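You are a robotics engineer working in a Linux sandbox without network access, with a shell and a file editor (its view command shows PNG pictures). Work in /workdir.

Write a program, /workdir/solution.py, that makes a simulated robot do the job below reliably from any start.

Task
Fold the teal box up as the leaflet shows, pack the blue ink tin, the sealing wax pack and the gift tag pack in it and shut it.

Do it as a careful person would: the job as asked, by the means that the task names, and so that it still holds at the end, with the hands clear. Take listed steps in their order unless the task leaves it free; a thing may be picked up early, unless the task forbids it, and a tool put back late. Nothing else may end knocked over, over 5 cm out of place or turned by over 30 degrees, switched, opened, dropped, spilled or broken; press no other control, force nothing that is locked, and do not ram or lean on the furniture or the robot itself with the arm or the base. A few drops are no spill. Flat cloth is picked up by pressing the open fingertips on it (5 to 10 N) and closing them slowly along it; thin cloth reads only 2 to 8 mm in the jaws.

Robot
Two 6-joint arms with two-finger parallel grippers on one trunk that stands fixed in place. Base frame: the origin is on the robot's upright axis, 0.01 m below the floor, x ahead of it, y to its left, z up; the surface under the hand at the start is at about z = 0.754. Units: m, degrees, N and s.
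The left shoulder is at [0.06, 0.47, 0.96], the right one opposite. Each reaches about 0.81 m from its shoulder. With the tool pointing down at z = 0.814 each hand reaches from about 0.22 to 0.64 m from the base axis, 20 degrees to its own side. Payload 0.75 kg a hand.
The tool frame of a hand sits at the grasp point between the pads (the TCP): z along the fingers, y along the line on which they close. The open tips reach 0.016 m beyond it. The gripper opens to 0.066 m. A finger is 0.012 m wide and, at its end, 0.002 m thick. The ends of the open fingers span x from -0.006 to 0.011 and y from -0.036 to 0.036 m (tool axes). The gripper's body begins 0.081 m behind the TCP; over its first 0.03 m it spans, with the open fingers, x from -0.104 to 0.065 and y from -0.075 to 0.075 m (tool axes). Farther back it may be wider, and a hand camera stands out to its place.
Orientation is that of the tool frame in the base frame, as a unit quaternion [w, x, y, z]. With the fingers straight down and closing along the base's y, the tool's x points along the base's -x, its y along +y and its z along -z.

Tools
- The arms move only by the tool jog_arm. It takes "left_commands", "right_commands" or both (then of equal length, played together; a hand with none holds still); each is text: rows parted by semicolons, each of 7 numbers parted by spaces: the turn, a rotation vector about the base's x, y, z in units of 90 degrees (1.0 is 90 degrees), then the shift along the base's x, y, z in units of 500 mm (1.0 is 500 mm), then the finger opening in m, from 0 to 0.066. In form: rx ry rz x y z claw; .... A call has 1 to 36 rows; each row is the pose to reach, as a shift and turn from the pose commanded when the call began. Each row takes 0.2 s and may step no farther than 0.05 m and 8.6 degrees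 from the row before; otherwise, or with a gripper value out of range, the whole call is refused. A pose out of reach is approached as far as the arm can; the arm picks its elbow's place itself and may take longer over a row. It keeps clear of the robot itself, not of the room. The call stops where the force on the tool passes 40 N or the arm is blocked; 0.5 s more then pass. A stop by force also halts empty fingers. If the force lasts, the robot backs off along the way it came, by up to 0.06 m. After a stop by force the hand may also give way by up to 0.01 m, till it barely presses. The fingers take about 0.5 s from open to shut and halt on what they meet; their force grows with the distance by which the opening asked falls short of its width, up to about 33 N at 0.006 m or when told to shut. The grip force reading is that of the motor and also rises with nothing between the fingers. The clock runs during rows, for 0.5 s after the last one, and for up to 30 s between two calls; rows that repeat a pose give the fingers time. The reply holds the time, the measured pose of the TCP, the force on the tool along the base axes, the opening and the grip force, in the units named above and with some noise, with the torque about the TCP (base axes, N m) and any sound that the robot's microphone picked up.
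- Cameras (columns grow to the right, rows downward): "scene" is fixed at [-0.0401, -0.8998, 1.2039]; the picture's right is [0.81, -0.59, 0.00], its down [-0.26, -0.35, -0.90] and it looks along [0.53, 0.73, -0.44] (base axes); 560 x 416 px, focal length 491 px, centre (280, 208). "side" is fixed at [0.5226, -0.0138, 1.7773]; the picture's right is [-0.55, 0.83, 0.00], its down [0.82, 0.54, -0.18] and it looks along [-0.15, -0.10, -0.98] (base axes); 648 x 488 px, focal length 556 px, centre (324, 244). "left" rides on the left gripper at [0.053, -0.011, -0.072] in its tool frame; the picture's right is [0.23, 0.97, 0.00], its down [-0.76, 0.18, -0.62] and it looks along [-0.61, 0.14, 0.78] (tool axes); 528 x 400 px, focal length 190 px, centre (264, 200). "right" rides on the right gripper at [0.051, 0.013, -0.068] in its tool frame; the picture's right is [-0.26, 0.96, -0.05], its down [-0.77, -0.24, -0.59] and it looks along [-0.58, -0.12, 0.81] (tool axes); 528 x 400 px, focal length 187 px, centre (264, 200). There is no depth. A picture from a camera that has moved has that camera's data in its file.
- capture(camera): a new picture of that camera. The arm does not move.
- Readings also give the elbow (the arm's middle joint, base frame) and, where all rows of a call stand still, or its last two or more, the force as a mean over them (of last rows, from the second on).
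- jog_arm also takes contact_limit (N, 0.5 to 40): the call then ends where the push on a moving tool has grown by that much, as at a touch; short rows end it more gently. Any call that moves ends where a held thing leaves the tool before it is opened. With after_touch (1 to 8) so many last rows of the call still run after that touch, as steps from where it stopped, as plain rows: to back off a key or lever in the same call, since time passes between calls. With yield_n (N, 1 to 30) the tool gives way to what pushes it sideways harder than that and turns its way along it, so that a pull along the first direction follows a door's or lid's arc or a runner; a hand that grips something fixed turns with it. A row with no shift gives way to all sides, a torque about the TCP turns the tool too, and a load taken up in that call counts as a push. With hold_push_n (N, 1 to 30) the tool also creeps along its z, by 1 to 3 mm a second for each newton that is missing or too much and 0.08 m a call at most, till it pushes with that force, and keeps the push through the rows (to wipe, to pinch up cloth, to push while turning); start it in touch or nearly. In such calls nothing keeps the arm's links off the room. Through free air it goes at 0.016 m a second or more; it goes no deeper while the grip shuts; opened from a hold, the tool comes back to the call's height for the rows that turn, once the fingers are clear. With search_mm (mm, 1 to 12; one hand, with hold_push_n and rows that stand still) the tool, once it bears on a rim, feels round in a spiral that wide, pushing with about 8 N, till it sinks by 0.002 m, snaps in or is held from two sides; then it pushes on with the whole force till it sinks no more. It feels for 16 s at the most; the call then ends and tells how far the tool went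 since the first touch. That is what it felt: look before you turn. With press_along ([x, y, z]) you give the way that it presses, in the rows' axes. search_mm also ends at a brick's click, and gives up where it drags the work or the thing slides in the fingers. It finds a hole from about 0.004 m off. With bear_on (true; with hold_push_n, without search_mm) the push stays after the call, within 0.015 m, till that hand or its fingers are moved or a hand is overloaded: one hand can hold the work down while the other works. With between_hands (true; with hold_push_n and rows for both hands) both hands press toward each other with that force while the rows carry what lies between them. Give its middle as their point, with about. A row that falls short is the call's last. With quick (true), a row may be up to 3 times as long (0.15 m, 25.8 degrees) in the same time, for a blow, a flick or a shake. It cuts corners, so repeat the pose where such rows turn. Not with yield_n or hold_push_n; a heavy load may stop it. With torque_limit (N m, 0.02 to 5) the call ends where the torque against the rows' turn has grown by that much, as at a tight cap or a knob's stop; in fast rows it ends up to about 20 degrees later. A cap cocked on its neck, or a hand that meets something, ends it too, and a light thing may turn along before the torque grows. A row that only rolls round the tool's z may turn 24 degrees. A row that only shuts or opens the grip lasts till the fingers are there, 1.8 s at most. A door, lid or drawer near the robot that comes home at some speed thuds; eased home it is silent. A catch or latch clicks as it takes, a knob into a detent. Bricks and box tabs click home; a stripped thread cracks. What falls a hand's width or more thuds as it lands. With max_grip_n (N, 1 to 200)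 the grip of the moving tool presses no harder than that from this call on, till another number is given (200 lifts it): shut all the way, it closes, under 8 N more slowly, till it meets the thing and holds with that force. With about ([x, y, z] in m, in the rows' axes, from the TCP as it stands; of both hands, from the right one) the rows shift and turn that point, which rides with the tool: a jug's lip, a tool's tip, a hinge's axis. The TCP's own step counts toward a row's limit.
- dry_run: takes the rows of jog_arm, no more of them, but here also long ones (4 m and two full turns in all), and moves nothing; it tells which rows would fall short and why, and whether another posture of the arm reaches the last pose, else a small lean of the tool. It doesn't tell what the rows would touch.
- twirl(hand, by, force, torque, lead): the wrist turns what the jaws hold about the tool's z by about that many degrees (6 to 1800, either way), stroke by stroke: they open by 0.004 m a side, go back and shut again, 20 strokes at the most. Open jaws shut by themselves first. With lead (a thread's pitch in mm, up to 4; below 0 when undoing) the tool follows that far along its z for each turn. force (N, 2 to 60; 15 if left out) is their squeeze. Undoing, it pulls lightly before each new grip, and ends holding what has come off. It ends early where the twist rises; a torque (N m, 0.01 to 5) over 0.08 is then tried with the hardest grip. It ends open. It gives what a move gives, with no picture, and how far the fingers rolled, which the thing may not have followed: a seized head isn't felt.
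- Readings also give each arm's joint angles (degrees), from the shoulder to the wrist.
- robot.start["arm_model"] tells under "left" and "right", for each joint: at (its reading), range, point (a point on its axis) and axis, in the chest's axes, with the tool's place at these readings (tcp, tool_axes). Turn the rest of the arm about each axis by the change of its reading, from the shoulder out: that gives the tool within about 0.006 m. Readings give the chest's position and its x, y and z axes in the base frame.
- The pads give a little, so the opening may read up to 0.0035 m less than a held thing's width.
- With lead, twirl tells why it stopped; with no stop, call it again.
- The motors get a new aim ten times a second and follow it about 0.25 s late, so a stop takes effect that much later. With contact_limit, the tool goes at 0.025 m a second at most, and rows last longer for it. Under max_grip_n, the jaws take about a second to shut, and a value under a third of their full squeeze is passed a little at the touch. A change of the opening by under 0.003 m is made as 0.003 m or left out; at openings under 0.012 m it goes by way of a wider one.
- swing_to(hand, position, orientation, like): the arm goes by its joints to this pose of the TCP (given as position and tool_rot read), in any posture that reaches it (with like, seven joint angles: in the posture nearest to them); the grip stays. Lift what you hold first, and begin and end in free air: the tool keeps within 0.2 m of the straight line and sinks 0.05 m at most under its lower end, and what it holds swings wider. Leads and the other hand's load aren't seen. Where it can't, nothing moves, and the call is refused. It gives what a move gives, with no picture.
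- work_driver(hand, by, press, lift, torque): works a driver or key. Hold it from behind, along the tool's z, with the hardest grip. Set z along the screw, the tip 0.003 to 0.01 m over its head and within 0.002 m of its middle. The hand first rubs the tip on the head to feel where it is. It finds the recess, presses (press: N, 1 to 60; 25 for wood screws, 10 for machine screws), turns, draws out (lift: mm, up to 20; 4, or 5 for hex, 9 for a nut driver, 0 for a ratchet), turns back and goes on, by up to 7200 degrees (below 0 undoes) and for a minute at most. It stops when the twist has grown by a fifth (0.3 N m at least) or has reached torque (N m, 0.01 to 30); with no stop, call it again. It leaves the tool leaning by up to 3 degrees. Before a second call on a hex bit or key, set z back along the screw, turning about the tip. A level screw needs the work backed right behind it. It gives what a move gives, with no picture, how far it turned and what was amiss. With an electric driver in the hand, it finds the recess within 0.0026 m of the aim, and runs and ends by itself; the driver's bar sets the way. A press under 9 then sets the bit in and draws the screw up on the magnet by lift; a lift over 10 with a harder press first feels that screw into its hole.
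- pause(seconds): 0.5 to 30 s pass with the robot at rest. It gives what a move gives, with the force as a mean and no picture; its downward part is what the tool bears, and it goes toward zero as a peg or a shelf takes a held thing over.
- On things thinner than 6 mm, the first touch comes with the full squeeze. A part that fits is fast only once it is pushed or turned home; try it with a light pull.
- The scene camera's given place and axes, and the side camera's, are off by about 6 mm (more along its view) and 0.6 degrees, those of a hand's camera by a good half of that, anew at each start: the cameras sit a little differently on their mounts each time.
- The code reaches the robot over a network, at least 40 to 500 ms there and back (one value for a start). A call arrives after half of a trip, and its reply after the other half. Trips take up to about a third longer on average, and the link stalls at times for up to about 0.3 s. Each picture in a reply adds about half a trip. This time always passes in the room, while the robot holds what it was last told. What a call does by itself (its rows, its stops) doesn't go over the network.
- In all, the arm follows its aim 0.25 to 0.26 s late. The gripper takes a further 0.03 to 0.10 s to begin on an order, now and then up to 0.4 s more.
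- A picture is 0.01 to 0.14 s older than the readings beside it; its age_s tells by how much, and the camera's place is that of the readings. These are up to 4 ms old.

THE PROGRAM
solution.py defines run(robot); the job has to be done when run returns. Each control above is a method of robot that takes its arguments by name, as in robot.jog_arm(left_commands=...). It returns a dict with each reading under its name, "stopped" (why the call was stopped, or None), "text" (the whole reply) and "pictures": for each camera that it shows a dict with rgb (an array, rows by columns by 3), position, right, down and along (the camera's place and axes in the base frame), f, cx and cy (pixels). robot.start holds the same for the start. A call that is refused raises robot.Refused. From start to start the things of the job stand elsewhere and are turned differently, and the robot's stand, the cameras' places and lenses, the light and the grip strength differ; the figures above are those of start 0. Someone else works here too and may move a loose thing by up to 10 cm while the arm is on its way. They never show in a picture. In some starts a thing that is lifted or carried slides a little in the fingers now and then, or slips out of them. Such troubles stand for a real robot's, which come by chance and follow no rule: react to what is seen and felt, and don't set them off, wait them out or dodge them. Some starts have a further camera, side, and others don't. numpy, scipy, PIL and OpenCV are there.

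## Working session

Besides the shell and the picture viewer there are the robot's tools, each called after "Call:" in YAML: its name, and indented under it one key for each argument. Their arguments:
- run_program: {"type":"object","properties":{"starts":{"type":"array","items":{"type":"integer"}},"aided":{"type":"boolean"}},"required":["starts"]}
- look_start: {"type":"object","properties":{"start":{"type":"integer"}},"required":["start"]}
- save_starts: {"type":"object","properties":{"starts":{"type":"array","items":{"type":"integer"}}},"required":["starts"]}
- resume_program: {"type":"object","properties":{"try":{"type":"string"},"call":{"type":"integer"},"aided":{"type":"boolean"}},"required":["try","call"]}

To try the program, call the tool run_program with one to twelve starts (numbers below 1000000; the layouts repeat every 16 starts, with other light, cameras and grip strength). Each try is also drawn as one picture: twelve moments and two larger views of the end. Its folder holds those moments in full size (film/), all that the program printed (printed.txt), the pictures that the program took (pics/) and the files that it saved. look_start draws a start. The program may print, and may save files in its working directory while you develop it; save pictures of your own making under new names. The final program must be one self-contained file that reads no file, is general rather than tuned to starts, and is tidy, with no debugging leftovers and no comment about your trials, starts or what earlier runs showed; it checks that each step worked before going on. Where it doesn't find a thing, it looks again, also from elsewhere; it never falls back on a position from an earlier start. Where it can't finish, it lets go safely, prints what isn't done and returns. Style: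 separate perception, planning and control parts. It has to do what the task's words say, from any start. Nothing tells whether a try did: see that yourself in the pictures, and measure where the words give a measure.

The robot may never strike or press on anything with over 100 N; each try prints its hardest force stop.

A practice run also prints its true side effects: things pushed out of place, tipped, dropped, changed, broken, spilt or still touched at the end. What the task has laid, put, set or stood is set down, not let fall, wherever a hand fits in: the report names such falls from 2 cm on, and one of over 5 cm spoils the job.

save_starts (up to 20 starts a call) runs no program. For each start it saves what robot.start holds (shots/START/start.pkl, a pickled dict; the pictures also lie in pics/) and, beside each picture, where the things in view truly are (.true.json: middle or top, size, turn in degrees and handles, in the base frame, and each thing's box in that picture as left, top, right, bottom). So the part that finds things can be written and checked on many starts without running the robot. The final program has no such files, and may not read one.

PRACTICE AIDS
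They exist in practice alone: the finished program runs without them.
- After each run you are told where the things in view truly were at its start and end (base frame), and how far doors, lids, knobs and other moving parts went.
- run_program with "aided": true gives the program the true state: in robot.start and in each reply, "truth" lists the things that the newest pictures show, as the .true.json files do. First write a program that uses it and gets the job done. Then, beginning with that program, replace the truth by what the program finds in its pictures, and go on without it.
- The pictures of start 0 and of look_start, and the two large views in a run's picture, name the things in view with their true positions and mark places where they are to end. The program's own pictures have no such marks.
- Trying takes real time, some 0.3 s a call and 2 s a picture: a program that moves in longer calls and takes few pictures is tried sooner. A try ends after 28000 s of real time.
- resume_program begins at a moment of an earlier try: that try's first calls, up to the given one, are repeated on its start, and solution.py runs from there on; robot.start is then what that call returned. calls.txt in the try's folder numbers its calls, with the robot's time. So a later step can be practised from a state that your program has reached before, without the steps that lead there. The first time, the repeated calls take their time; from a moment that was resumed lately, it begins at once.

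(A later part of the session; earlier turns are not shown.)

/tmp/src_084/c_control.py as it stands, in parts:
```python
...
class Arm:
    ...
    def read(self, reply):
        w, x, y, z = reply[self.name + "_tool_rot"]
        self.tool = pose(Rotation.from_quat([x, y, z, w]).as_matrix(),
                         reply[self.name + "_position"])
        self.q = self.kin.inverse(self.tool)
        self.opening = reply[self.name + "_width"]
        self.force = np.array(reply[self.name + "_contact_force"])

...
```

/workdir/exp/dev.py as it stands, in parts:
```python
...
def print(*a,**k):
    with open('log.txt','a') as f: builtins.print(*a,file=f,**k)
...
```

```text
truly, at the start (base frame, m): teal box middle [0.487, -0.076, 0.744], turned -171.0 degrees; blue ink tin middle [0.481, 0.382, 0.756], turned -6.0 degrees; teal box inside top [0.488, -0.078, 0.746], turned -171.0 degrees; sealing wax pack middle [0.515, 0.318, 0.755], turned -175.0 degrees; gift tag pack middle [0.491, 0.237, 0.755], turned 157.0 degrees; teal box right front ear middle [0.351, 0.011, 0.744], turned to -0.0 degrees (shut 90.0, open 0.0); teal box right side middle [0.368, -0.095, 0.744], turned to 0.0 degrees (shut 90.0, open 0.0); picking tray middle [0.501, 0.322, 0.749], turned -176.0 degrees; teal box right back ear middle [0.385, -0.202, 0.744], turned to 0.0 degrees (shut 90.0, open 0.0); teal box inner wall middle [0.461, 0.089, 0.744], turned to -0.0 degrees (shut 90.0, open 0.0); teal box front wall middle [0.47, 0.031, 0.744], turned to -0.0 degrees (shut 90.0, open 0.0); teal box wall top middle [0.465, 0.06, 0.744], turned to -0.0 degrees (shut 90.0, open 0.0); teal box back wall middle [0.505, -0.183, 0.744], turned to -0.0 degrees (shut 90.0, open 0.0); teal box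 right lid wing middle [0.413, -0.306, 0.744], turned to 0.0 degrees (shut 90.0, open 0.0); teal box left front ear middle [0.589, 0.049, 0.744], turned to -0.0 degrees (shut 90.0, open 0.0); teal box left side middle [0.606, -0.057, 0.744], turned to 0.0 degrees (shut 90.0, open 0.0)
truly, at the end (base frame, m): teal box middle [0.423, 0.0, 0.744], turned -166.0 degrees; blue ink tin middle [0.386, 0.012, 0.755], turned -76.0 degrees; teal box inside top [0.424, -0.002, 0.746], turned -166.0 degrees; sealing wax pack middle [0.445, -0.046, 0.754], turned 15.0 degrees; gift tag pack middle [0.452, 0.026, 0.754], turned 105.0 degrees; picking tray middle [0.5, 0.318, 0.749], turned -176.0 degrees; teal box wall top middle [0.404, 0.076, 0.798], turned to 83.7 degrees (shut 90.0, open 0.0); teal box right back ear middle [0.379, -0.092, 0.771], turned to 89.5 degrees (shut 90.0, open 0.0); teal box front wall middle [0.403, 0.079, 0.771], turned to 89.5 degrees (shut 90.0, open 0.0); teal box inner wall middle [0.405, 0.072, 0.772], turned to 95.5 degrees (shut 90.0, open 0.0); teal box right front ear middle [0.341, 0.06, 0.771], turned to 89.6 degrees (shut 90.0, open 0.0); teal box lid flap middle [0.406, 0.068, 0.777], turned to 87.8 degrees (shut 90.0, open 0.0); teal box left front ear middle [0.467, 0.092, 0.771], turned to 89.6 degrees (shut 90.0, open 0.0); teal box back wall middle [0.443, -0.08, 0.771], turned to 87.6 degrees (shut 90.0, open 0.0); teal box right lid wing middle [0.339, -0.025, 0.778], turned to 96.3 degrees (shut 90.0, open 0.0)
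truly, parts that move: teal box right front ear turns from 90 (shut) to 0 (open) degrees: -0 at the start, -28 to 141.5 on the way, 89.6 at the end; teal box right side turns from 90 (shut) to 0 (open) degrees: 0 at the start, 0 to 146.9 on the way, 89.7 at the end; teal box right back ear turns from 90 (shut) to 0 (open) degrees: 0 at the start, -28 to 153.5 on the way, 89.5 at the end; teal box inner wall turns from 90 (shut) to 0 (open) degrees: -0 at the start, -0 to 110.4 on the way, 95.5 at the end; teal box front wall turns from 90 (shut) to 0 (open) degrees: -0 at the start, -2.2 to 90.5 on the way, 89.5 at the end; teal box wall top turns from 90 (shut) to 0 (open) degrees: -0 at the start, -0.2 to 97.5 on the way, 83.7 at the end; teal box back wall turns from 90 (shut) to 0 (open) degrees: -0 at the start, -2.4 to 90.5 on the way, 87.6 at the end; teal box right lid wing turns from 90 (shut) to 0 (open) degrees: 0 at the start, 0 to 161.4 on the way, 96.3 at the end

start 109: the program ran to its end; ended at 1778 s after 710 calls; force stops 0; side effects: none; picture: runs/085_start109/film.png
truly, at the start (base frame, m): teal box middle [0.271, 0.004, 0.754], turned -173.0 degrees; blue ink tin middle [0.447, 0.282, 0.766], turned -120.0 degrees; teal box inside top [0.272, 0.002, 0.756], turned -173.0 degrees; sealing wax pack middle [0.374, 0.307, 0.767], turned -139.0 degrees; gift tag pack middle [0.291, 0.353, 0.766], turned -3.0 degrees; teal box left side middle [0.391, 0.019, 0.754], turned to 0.0 degrees (shut 90.0, open 0.0); teal box left back ear middle [0.405, -0.087, 0.754], turned to 0.0 degrees (shut 90.0, open 0.0); teal box left front ear middle [0.377, 0.126, 0.754], turned to -0.0 degrees (shut 90.0, open 0.0); teal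 box back wall middle [0.285, -0.104, 0.754], turned to -0.0 degrees (shut 90.0, open 0.0); teal box front wall middle [0.258, 0.111, 0.754], turned to -0.0 degrees (shut 90.0, open 0.0); teal box wall top middle [0.254, 0.141, 0.754], turned to -0.0 degrees (shut 90.0, open 0.0); box leaflet middle [0.596, -0.026, 0.885], turned -99.0 degrees; dish soap middle [0.537, 0.461, 0.865], turned 168.0 degrees; teal box inner wall middle [0.25, 0.17, 0.754], turned to -0.0 degrees (shut 90.0, open 0.0); teal box right side middle [0.152, -0.012, 0.754], turned to 0.0 degrees (shut 90.0, open 0.0); teal box left lid wing middle [0.408, -0.195, 0.754], turned to 0.0 degrees (shut 90.0, open 0.0)
truly, at the end (base frame, m): teal box middle [0.293, -0.053, 0.754], turned -161.0 degrees; blue ink tin middle [0.253, -0.046, 0.765], turned 111.0 degrees; teal box inside top [0.294, -0.055, 0.756], turned -161.0 degrees; sealing wax pack middle [0.319, -0.095, 0.765], turned 18.0 degrees; gift tag pack middle [0.32, -0.023, 0.765], turned 109.0 degrees; picking tray middle [0.364, 0.313, 0.759], turned 62.0 degrees; dish soap middle [0.537, 0.461, 0.865], turned 168.0 degrees; teal box right back ear middle [0.258, -0.149, 0.781], turned to 89.5 degrees (shut 90.0, open 0.0); teal box back wall middle [0.321, -0.131, 0.781], turned to 87.7 degrees (shut 90.0, open 0.0); teal box left back ear middle [0.38, -0.105, 0.781], turned to 89.5 degrees (shut 90.0, open 0.0); teal box lid middle [0.295, -0.06, 0.806], turned to 93.0 degrees (shut 90.0, open 0.0); teal box right lid wing middle [0.211, -0.086, 0.786], turned to 93.2 degrees (shut 90.0, open 0.0); teal box right side middle [0.204, -0.084, 0.781], turned to 89.6 degrees (shut 90.0, open 0.0); teal box left front ear middle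 [0.328, 0.043, 0.781], turned to 89.6 degrees (shut 90.0, open 0.0); teal box wall top middle [0.267, 0.021, 0.808], turned to 84.1 degrees (shut 90.0, open 0.0); teal box left lid wing middle [0.377, -0.027, 0.786], turned to 94.5 degrees (shut 90.0, open 0.0)
truly, parts that move: teal box left side turns from 90 (shut) to 0 (open) degrees: 0 at the start, 0 to 147.5 on the way, 89.7 at the end; teal box left back ear turns from 90 (shut) to 0 (open) degrees: 0 at the start, -30.4 to 150.1 on the way, 89.5 at the end; teal box left front ear turns from 90 (shut) to 0 (open) degrees: -0 at the start, -30.5 to 142.2 on the way, 89.6 at the end; teal box back wall turns from 90 (shut) to 0 (open) degrees: -0 at the start, -1.7 to 90.5 on the way, 87.7 at the end; teal box front wall turns from 90 (shut) to 0 (open) degrees: -0 at the start, -2.4 to 90.5 on the way, 89.5 at the end; teal box wall top turns from 90 (shut) to 0 (open) degrees: -0 at the start, -0.2 to 97.5 on the way, 84.1 at the end; teal box inner wall turns from 90 (shut) to 0 (open) degrees: -0 at the start, -0 to 109.8 on the way, 95.1 at the end; teal box right side turns from 90 (shut) to 0 (open) degrees: 0 at the start, 0 to 145 on the way, 89.6 at the end

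start 123: the program ran to its end; ended at 1651 s after 753 calls; force stops 1, the hardest at 40 N; side effects: none; picture: runs/085_start123/film.png
truly, at the start (base frame, m): teal box middle [0.323, -0.219, 0.74], turned -178.0 degrees; blue ink tin middle [0.389, 0.219, 0.752], turned -14.0 degrees; teal box inside top [0.323, -0.221, 0.742], turned -178.0 degrees; sealing wax pack middle [0.378, 0.134, 0.752], turned 149.0 degrees; gift tag pack middle [0.356, 0.044, 0.752], turned 42.0 degrees; box leaflet middle [0.573, -0.361, 0.872], turned -87.0 degrees; teal box left back ear middle [0.447, -0.323, 0.74], turned to 0.0 degrees (shut 90.0, open 0.0); teal box left lid wing middle [0.44, -0.43, 0.74], turned to 0.0 degrees (shut 90.0, open 0.0); teal box left side middle [0.444, -0.216, 0.74], turned to 0.0 degrees (shut 90.0, open 0.0); teal box back wall middle [0.326, -0.328, 0.74], turned to -0.0 degrees (shut 90.0, open 0.0); teal box lid middle [0.33, -0.431, 0.74], turned to 0.0 degrees (shut 90.0, open 0.0); picking tray middle [0.378, 0.134, 0.745], turned 179.0 degrees; teal box inner wall middle [0.318, -0.052, 0.74], turned to -0.0 degrees (shut 90.0, open 0.0); teal box left front ear middle [0.44, -0.108, 0.74], turned to -0.0 degrees (shut 90.0, open 0.0); teal box wall top middle [0.318, -0.081, 0.74], turned to -0.0 degrees (shut 90.0, open 0.0); teal box lid flap middle [0.333, -0.529, 0.74], turned to 0.0 degrees (shut 90.0, open 0.0)
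truly, at the end (base frame, m): teal box middle [0.273, -0.097, 0.74], turned 180.0 degrees; blue ink tin middle [0.237, -0.074, 0.751], turned 90.0 degrees; teal box inside top [0.273, -0.099, 0.742], turned 180.0 degrees; sealing wax pack middle [0.279, -0.149, 0.751], turned 180.0 degrees; gift tag pack middle [0.308, -0.084, 0.751], turned -90.0 degrees; teal box back wall middle [0.273, -0.18, 0.767], turned to 87.6 degrees (shut 90.0, open 0.0); teal box left back ear middle [0.337, -0.176, 0.767], turned to 89.5 degrees (shut 90.0, open 0.0); teal box right back ear middle [0.208, -0.176, 0.767], turned to 89.5 degrees (shut 90.0, open 0.0); box leaflet middle [0.604, -0.364, 0.872], turned -90.0 degrees; teal box lid middle [0.273, -0.104, 0.794], turned to 92.0 degrees (shut 90.0, open 0.0); picking tray middle [0.378, 0.134, 0.745], turned 179.0 degrees; teal box left lid wing middle [0.361, -0.101, 0.774], turned to 93.8 degrees (shut 90.0, open 0.0); teal box left side middle [0.367, -0.097, 0.767], turned to 89.5 degrees (shut 90.0, open 0.0); teal box right lid wing middle [0.184, -0.101, 0.774], turned to 94.0 degrees (shut 90.0, open 0.0); teal box right side middle [0.179, -0.097, 0.767], turned to 90.2 degrees (shut 90.0, open 0.0); teal box wall top middle [0.273, -0.019, 0.794], turned to 85.3 degrees (shut 90.0, open 0.0)
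truly, parts that move: teal box left back ear turns from 90 (shut) to 0 (open) degrees: 0 at the start, -26.2 to 150.6 on the way, 89.5 at the end; teal box left lid wing turns from 90 (shut) to 0 (open) degrees: 0 at the start, 0 to 159.8 on the way, 93.8 at the end; teal box left side turns from 90 (shut) to 0 (open) degrees: 0 at the start, 0 to 145.7 on the way, 89.5 at the end; teal box back wall turns from 90 (shut) to 0 (open) degrees: -0 at the start, -1.7 to 90.5 on the way, 87.6 at the end; teal box lid turns from 90 (shut) to 0 (open) degrees: 0 at the start, -1.2 to 92 on the way, 92 at the end; teal box inner wall turns from 90 (shut) to 0 (open) degrees: -0 at the start, -0 to 109.9 on the way, 93.9 at the end; teal box left front ear turns from 90 (shut) to 0 (open) degrees: -0 at the start, -26.3 to 141.7 on the way, 89.6 at the end; teal box wall top turns from 90 (shut) to 0 (open) degrees: -0 at the start, -0.1 to 97.4 on the way, 85.3 at the end
```

```bash
cd /workdir && cat src/*.py | cmp - solution.py && echo "solution.py == src" && cp solution.py final/v2.py; for d in runs/085_*; do echo "$d printed: [$(cat $d/printed.txt 2>/dev/null | head -c 300)]"; done; ls runs/085_start97 runs/085_start97/film; sed -n '1,4p;$p' runs/085_start97/calls.txt | cut -c1-250
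```

```text
solution.py == src
runs/085_start101 printed: []
runs/085_start102 printed: []
runs/085_start103 printed: []
runs/085_start104 printed: []
runs/085_start105 printed: []
runs/085_start106 printed: []
runs/085_start108 printed: []
runs/085_start109 printed: []
runs/085_start123 printed: []
runs/085_start97 printed: []
runs/085_start98 printed: []
runs/085_start99 printed: []
runs/085_start97:
calls.txt
film
film.png
pics
printed.txt
solution.py

runs/085_start97/film:
00_0s.png
01_57s.png
02_98s.png
03_163s.png
04_234s.png
05_365s.png
06_517s.png
07_769s.png
08_903s.png
09_1115s.png
10_1308s.png
11_1552s.png
1 0.9 s swing_to
2 2.0 s swing_to
3 3.8 s jog_arm
4 7.2 s jog_arm
636 1551.5 s jog_arm
```

View /workdir/runs/085_start123/film.png

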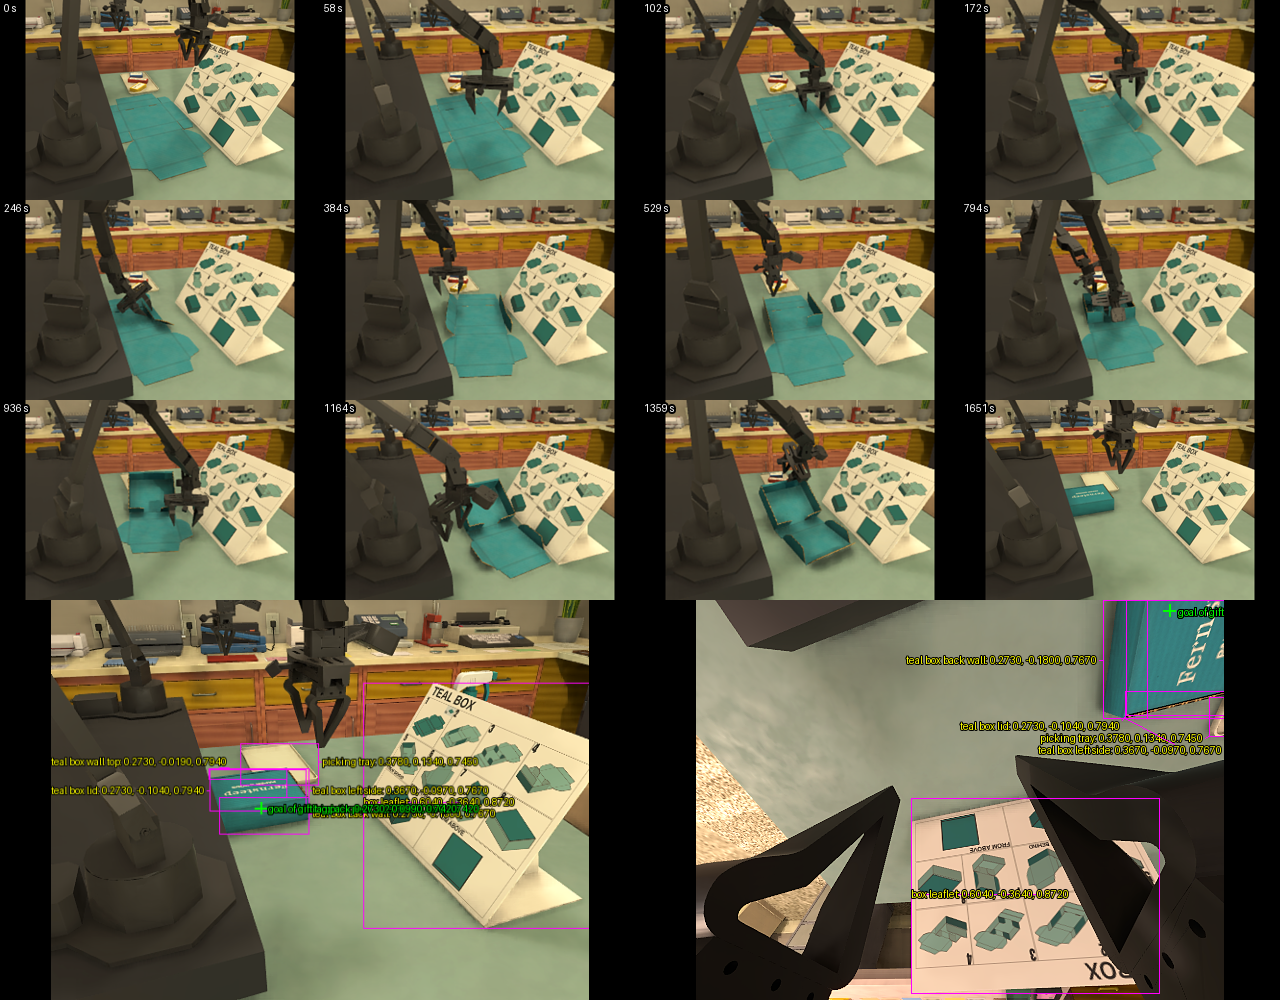

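```bash
cd /workdir && python3 - <<'E'
import glob
from PIL import Image, ImageDraw
ds=sorted(glob.glob('runs/085_*'),key=lambda d:int(d.split('start')[1]))
W,H=420,312
S=Image.new('RGB',(4*W,3*H))
for k,d in enumerate(ds):
    f=sorted(glob.glob(d+'/film/11_*'))[0]; im=Image.open(f).convert('RGB').resize((W,H),Image.LANCZOS)
    ImageDraw.Draw(im).text((5,H-15),d[9:],fill=(255,255,0)); S.paste(im,(k%4*W,k//4*H))
S.save('tmp/ends_085.png')
E
```

```text
(no output)
```

View /workdir/tmp/ends_085.png

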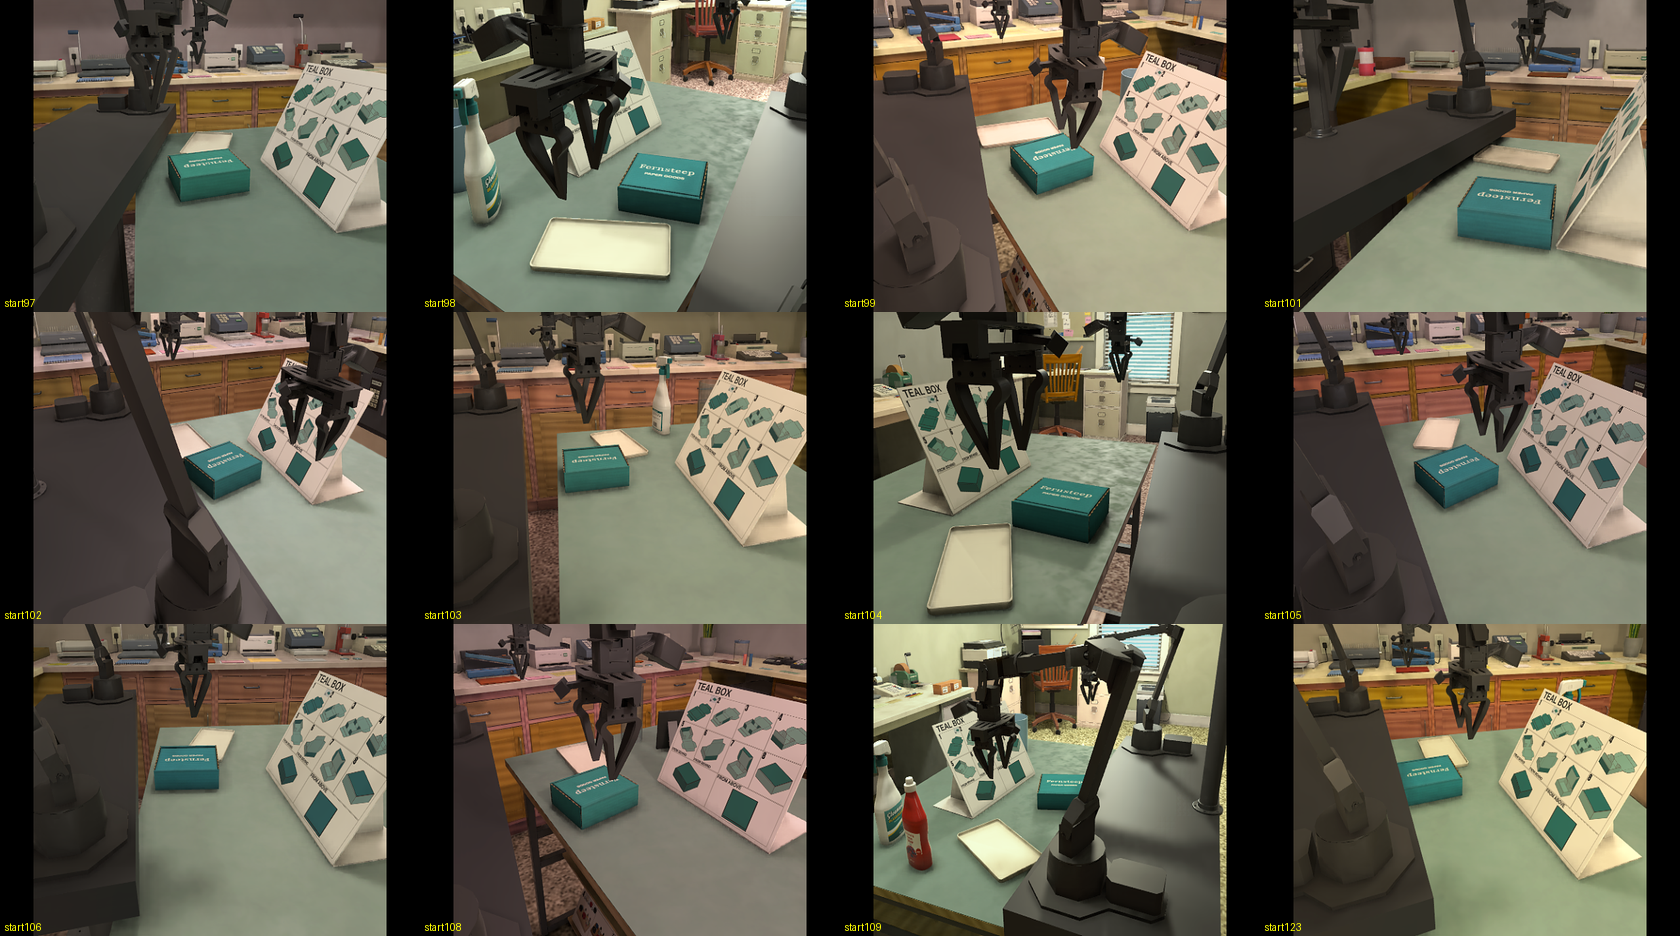

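```bash
cd /workdir && python3 - <<'E'
import glob
ds=sorted(glob.glob('runs/085_*'),key=lambda d:int(d.split('start')[1]))
stop={98,99,102,104,106,108,123}
for d in ds:
    C=[l.split() for l in open(d+'/calls.txt')]
    names=[c[3] for c in C]
    # stretches without a picture
    runs=[];a=0
    for i,n in enumerate(names+['capture']):
        if n=='capture':
            if i-a>=20: runs.append((a,i))
            a=i+1
    s=int(d.split('start')[1])
    print(s,'STOP' if s in stop else '    ',' | '.join('%d:'%(a+1)+''.join({'jog_arm':'.','swing_to':'S','pause':'p'}[n] for n in names[a:b]) for a,b in runs))
E
grep -h 'force on the tool' -B1 runs/083_*/log.txt runs/084_*/log.txt | grep force | wc -l; python3 - <<'E'
import glob,re
for d in sorted(glob.glob('/workdir/runs/08[34]_*')):
    t=open(d+'/log.txt').read()
    for s in t.split('== ')[1:]:
        for m in re.findall(r'! (\d+) stopped in row (\d+) \((\w+) hand\): the force.*? at (\d+)',s): print(d[-12:],s.split(':')[0],m)
E
```

```text
97      304:........SS....p...p........p.... | 609:...................p....
98 STOP 332:.......SS.SSS....p...p........p.... | 679:...................p....
99 STOP 330:........SS....p...p.........p.... | 687:...................p....
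101      327:............p...p.........p.... | 659:...................p....
102 STOP 351:............p..SS..p........p.... | 708:...................p....
103      316:........SS....p...p.........p.... | 664:...................p....
104 STOP 297:........SS....p...p........p.... | 616:...................p....
105      302:........SS....p...p.........p.... | 627:...................p....
106 STOP 312:...........SS..p...p........p.... | 662:...................p....
108 STOP 367:............p...p.........p.... | 736:...................p....
109      356:........SSS....p...p.........p...S. | 683:...................p....
123 STOP 350:.......SS.SS....p...p.........p.... | 725:...................p....
6
/083_start84 fold the sides up ('95', '13', 'right', '47')
/083_start86 fold the lid's wings ('542', '12', 'right', '40')
084_start107 shut the lid ('972', '18', 'right', '48')
/084_start87 lock the front wall ('355', '2', 'left', '46')
/084_start95 fold the sides up ('127', '9', 'right', '40')
/084_start96 lock the front wall ('371', '2', 'left', '48')
```

```bash
cd /workdir && python3 - <<'E'
import glob
ds=sorted(glob.glob('runs/085_*'),key=lambda d:int(d.split('start')[1]))
stop={98,99,102,104,106,108,123}
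for d in ds:
    C=[l.split() for l in open(d+'/calls.txt')]
    t=''.join({'jog_arm':'.','swing_to':'S','pause':'p','capture':' '}[c[3]] for c in C)
    s=int(d.split('start')[1]); import re
    print(s,'STOP' if s in stop else '    ',' '.join('%d:%s'%(m.start()+1,m.group()) for m in re.finditer(r'\S+',t) if 'S' in m.group() and m.start()>3 and len(m.group())<25))
E
grep -h -B3 -A2 'force on the tool' runs/083_start84/log.txt runs/083_start86/log.txt runs/084_start95/log.txt | cut -c1-140
```

```text
97      74:...SS.. 143:.S 164:..SSSp..S 256:.S 410:....SS.. 434:..SS.. 486:..SS.. 552:..p..S
98 STOP 64:....SS.... 90:..SS.. 116:.S 161:...SS.. 483:..SS.. 631:.S 643:.S..... 660:..p..S 667:.S.....
99 STOP 129:..SSp.. 181:....S 191:..p.SS.. 252:.S 468:.....SS.. 482:..SS.... 534:.....SS.. 655:..p..S
101      26:..S 40:.S 76:....S 159:..SS.. 188:..p.SS.. 251:.S 393:.....SS.. 576:..p..SS.... 619:..p..S
102 STOP 64:......S 76:..SS.. 96:..SSp.. 149:...SS.. 170:...SS.. 233:.S....p.... 281:.S...p.... 489:.....SS.. 503:..SS.. 510:.S 581:.....SS.. 595:...SS.. 642:.S
103      93:..SSp.SS.. 545:.S 557:.S 611:..p..S 645:..p...S
104 STOP 93:..SSp.. 173:..SSp.. 436:..SS.... 526:.S 531:..p..S
105      92:..SSp.. 124:.....SS.. 165:..SSp.. 440:..SS.. 479:.....SS.. 566:..p.SSS.... 593:.S.....
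106 STOP 93:..SSp.. 307:.S 371:.....SS.. 549:.S 560:.S 565:..p..S 572:.S..... 600:..p..S 641:.S.....
108 STOP 73:....SS.... 211:..SSp.SS.. 599:...S 617:.S 632:..p..S 688:..p.SS.... 708:..p..S 715:.S....
109      102:..SSp.. 223:..SSp.. 248:.S....p.... 496:...SS.. 620:..p.SS....
123 STOP 104:..SSp.. 499:.....SS.... 524:..SS..S 604:..SS.. 685:..p..S
 [r10 25]  84 glimpse 0.72 moved 0 0 -0 err -1 -1 0.1
  91 met 0.79 moved -6 -1 2 err -1 -1 0.1 FS 60/60
 [r10 25]  93 glimpse 0.90 moved 0 1 -0 err -1 -1 0.1
   ! 95 stopped in row 13 (right hand): the force on the tool passed its limit at 47 N 
   ! 100 heard: thud
  104 met 0.73 moved 9 -86 -29 err -1 -2 -0.3 FS 81/80 FBE 1/-8
--
 [r7 25]  529 glimpse 0.91 moved 3 -1 -0 err 0 4 -0.0 BACK
  538 met 0.78 moved 9 2 1 err -2 5 0.4 nwing 24/24 BACK
 [r7 16]  540 glimpse 0.88 moved 3 -1 -1 err 1 4 -0.1 BACK
   ! 542 stopped in row 12 (right hand): the force on the tool passed its limit at 40 N 
  551 met 0.80 moved 6 4 2 err -2 5 0.6 nwing 33/32 BACK
 [r7 25 -> 350 -60 10] [r8 19]  553 glimpse 0.83 moved -0 -2 0 BACK
--
 [r15 25]  112 glimpse 0.74 moved -0 1 0 err -0 6 0.6
  121 met 0.79 moved 4 -1 -1 err -1 5 0.3 NS 6/9
 [r11 20]  123 glimpse 0.81 moved -0 -0 0 err -1 5 0.3
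   ! 127 stopped in row 9 (right hand): the force on the tool passed its limit at 40 N 
  136 met 0.80 moved 2 -0 -0 err -1 5 0.2 NS 8/12
 [r11 22]  138 glimpse 0.75 moved -0 0 0 err -1 5 0.3
```

```bash
cd /workdir && cat mk; cat exp/a.py; ./mk a && python3 -c "import solution" && echo built
```

```text
#!/bin/bash
cd /workdir; cat src/*.py exp/dev.py exp/$1.py > solution.py; python3 -m py_compile solution.py
VERBOSE={'pack','shut','lock','back wall'}; SNAP={'lock','shut'}
built
```

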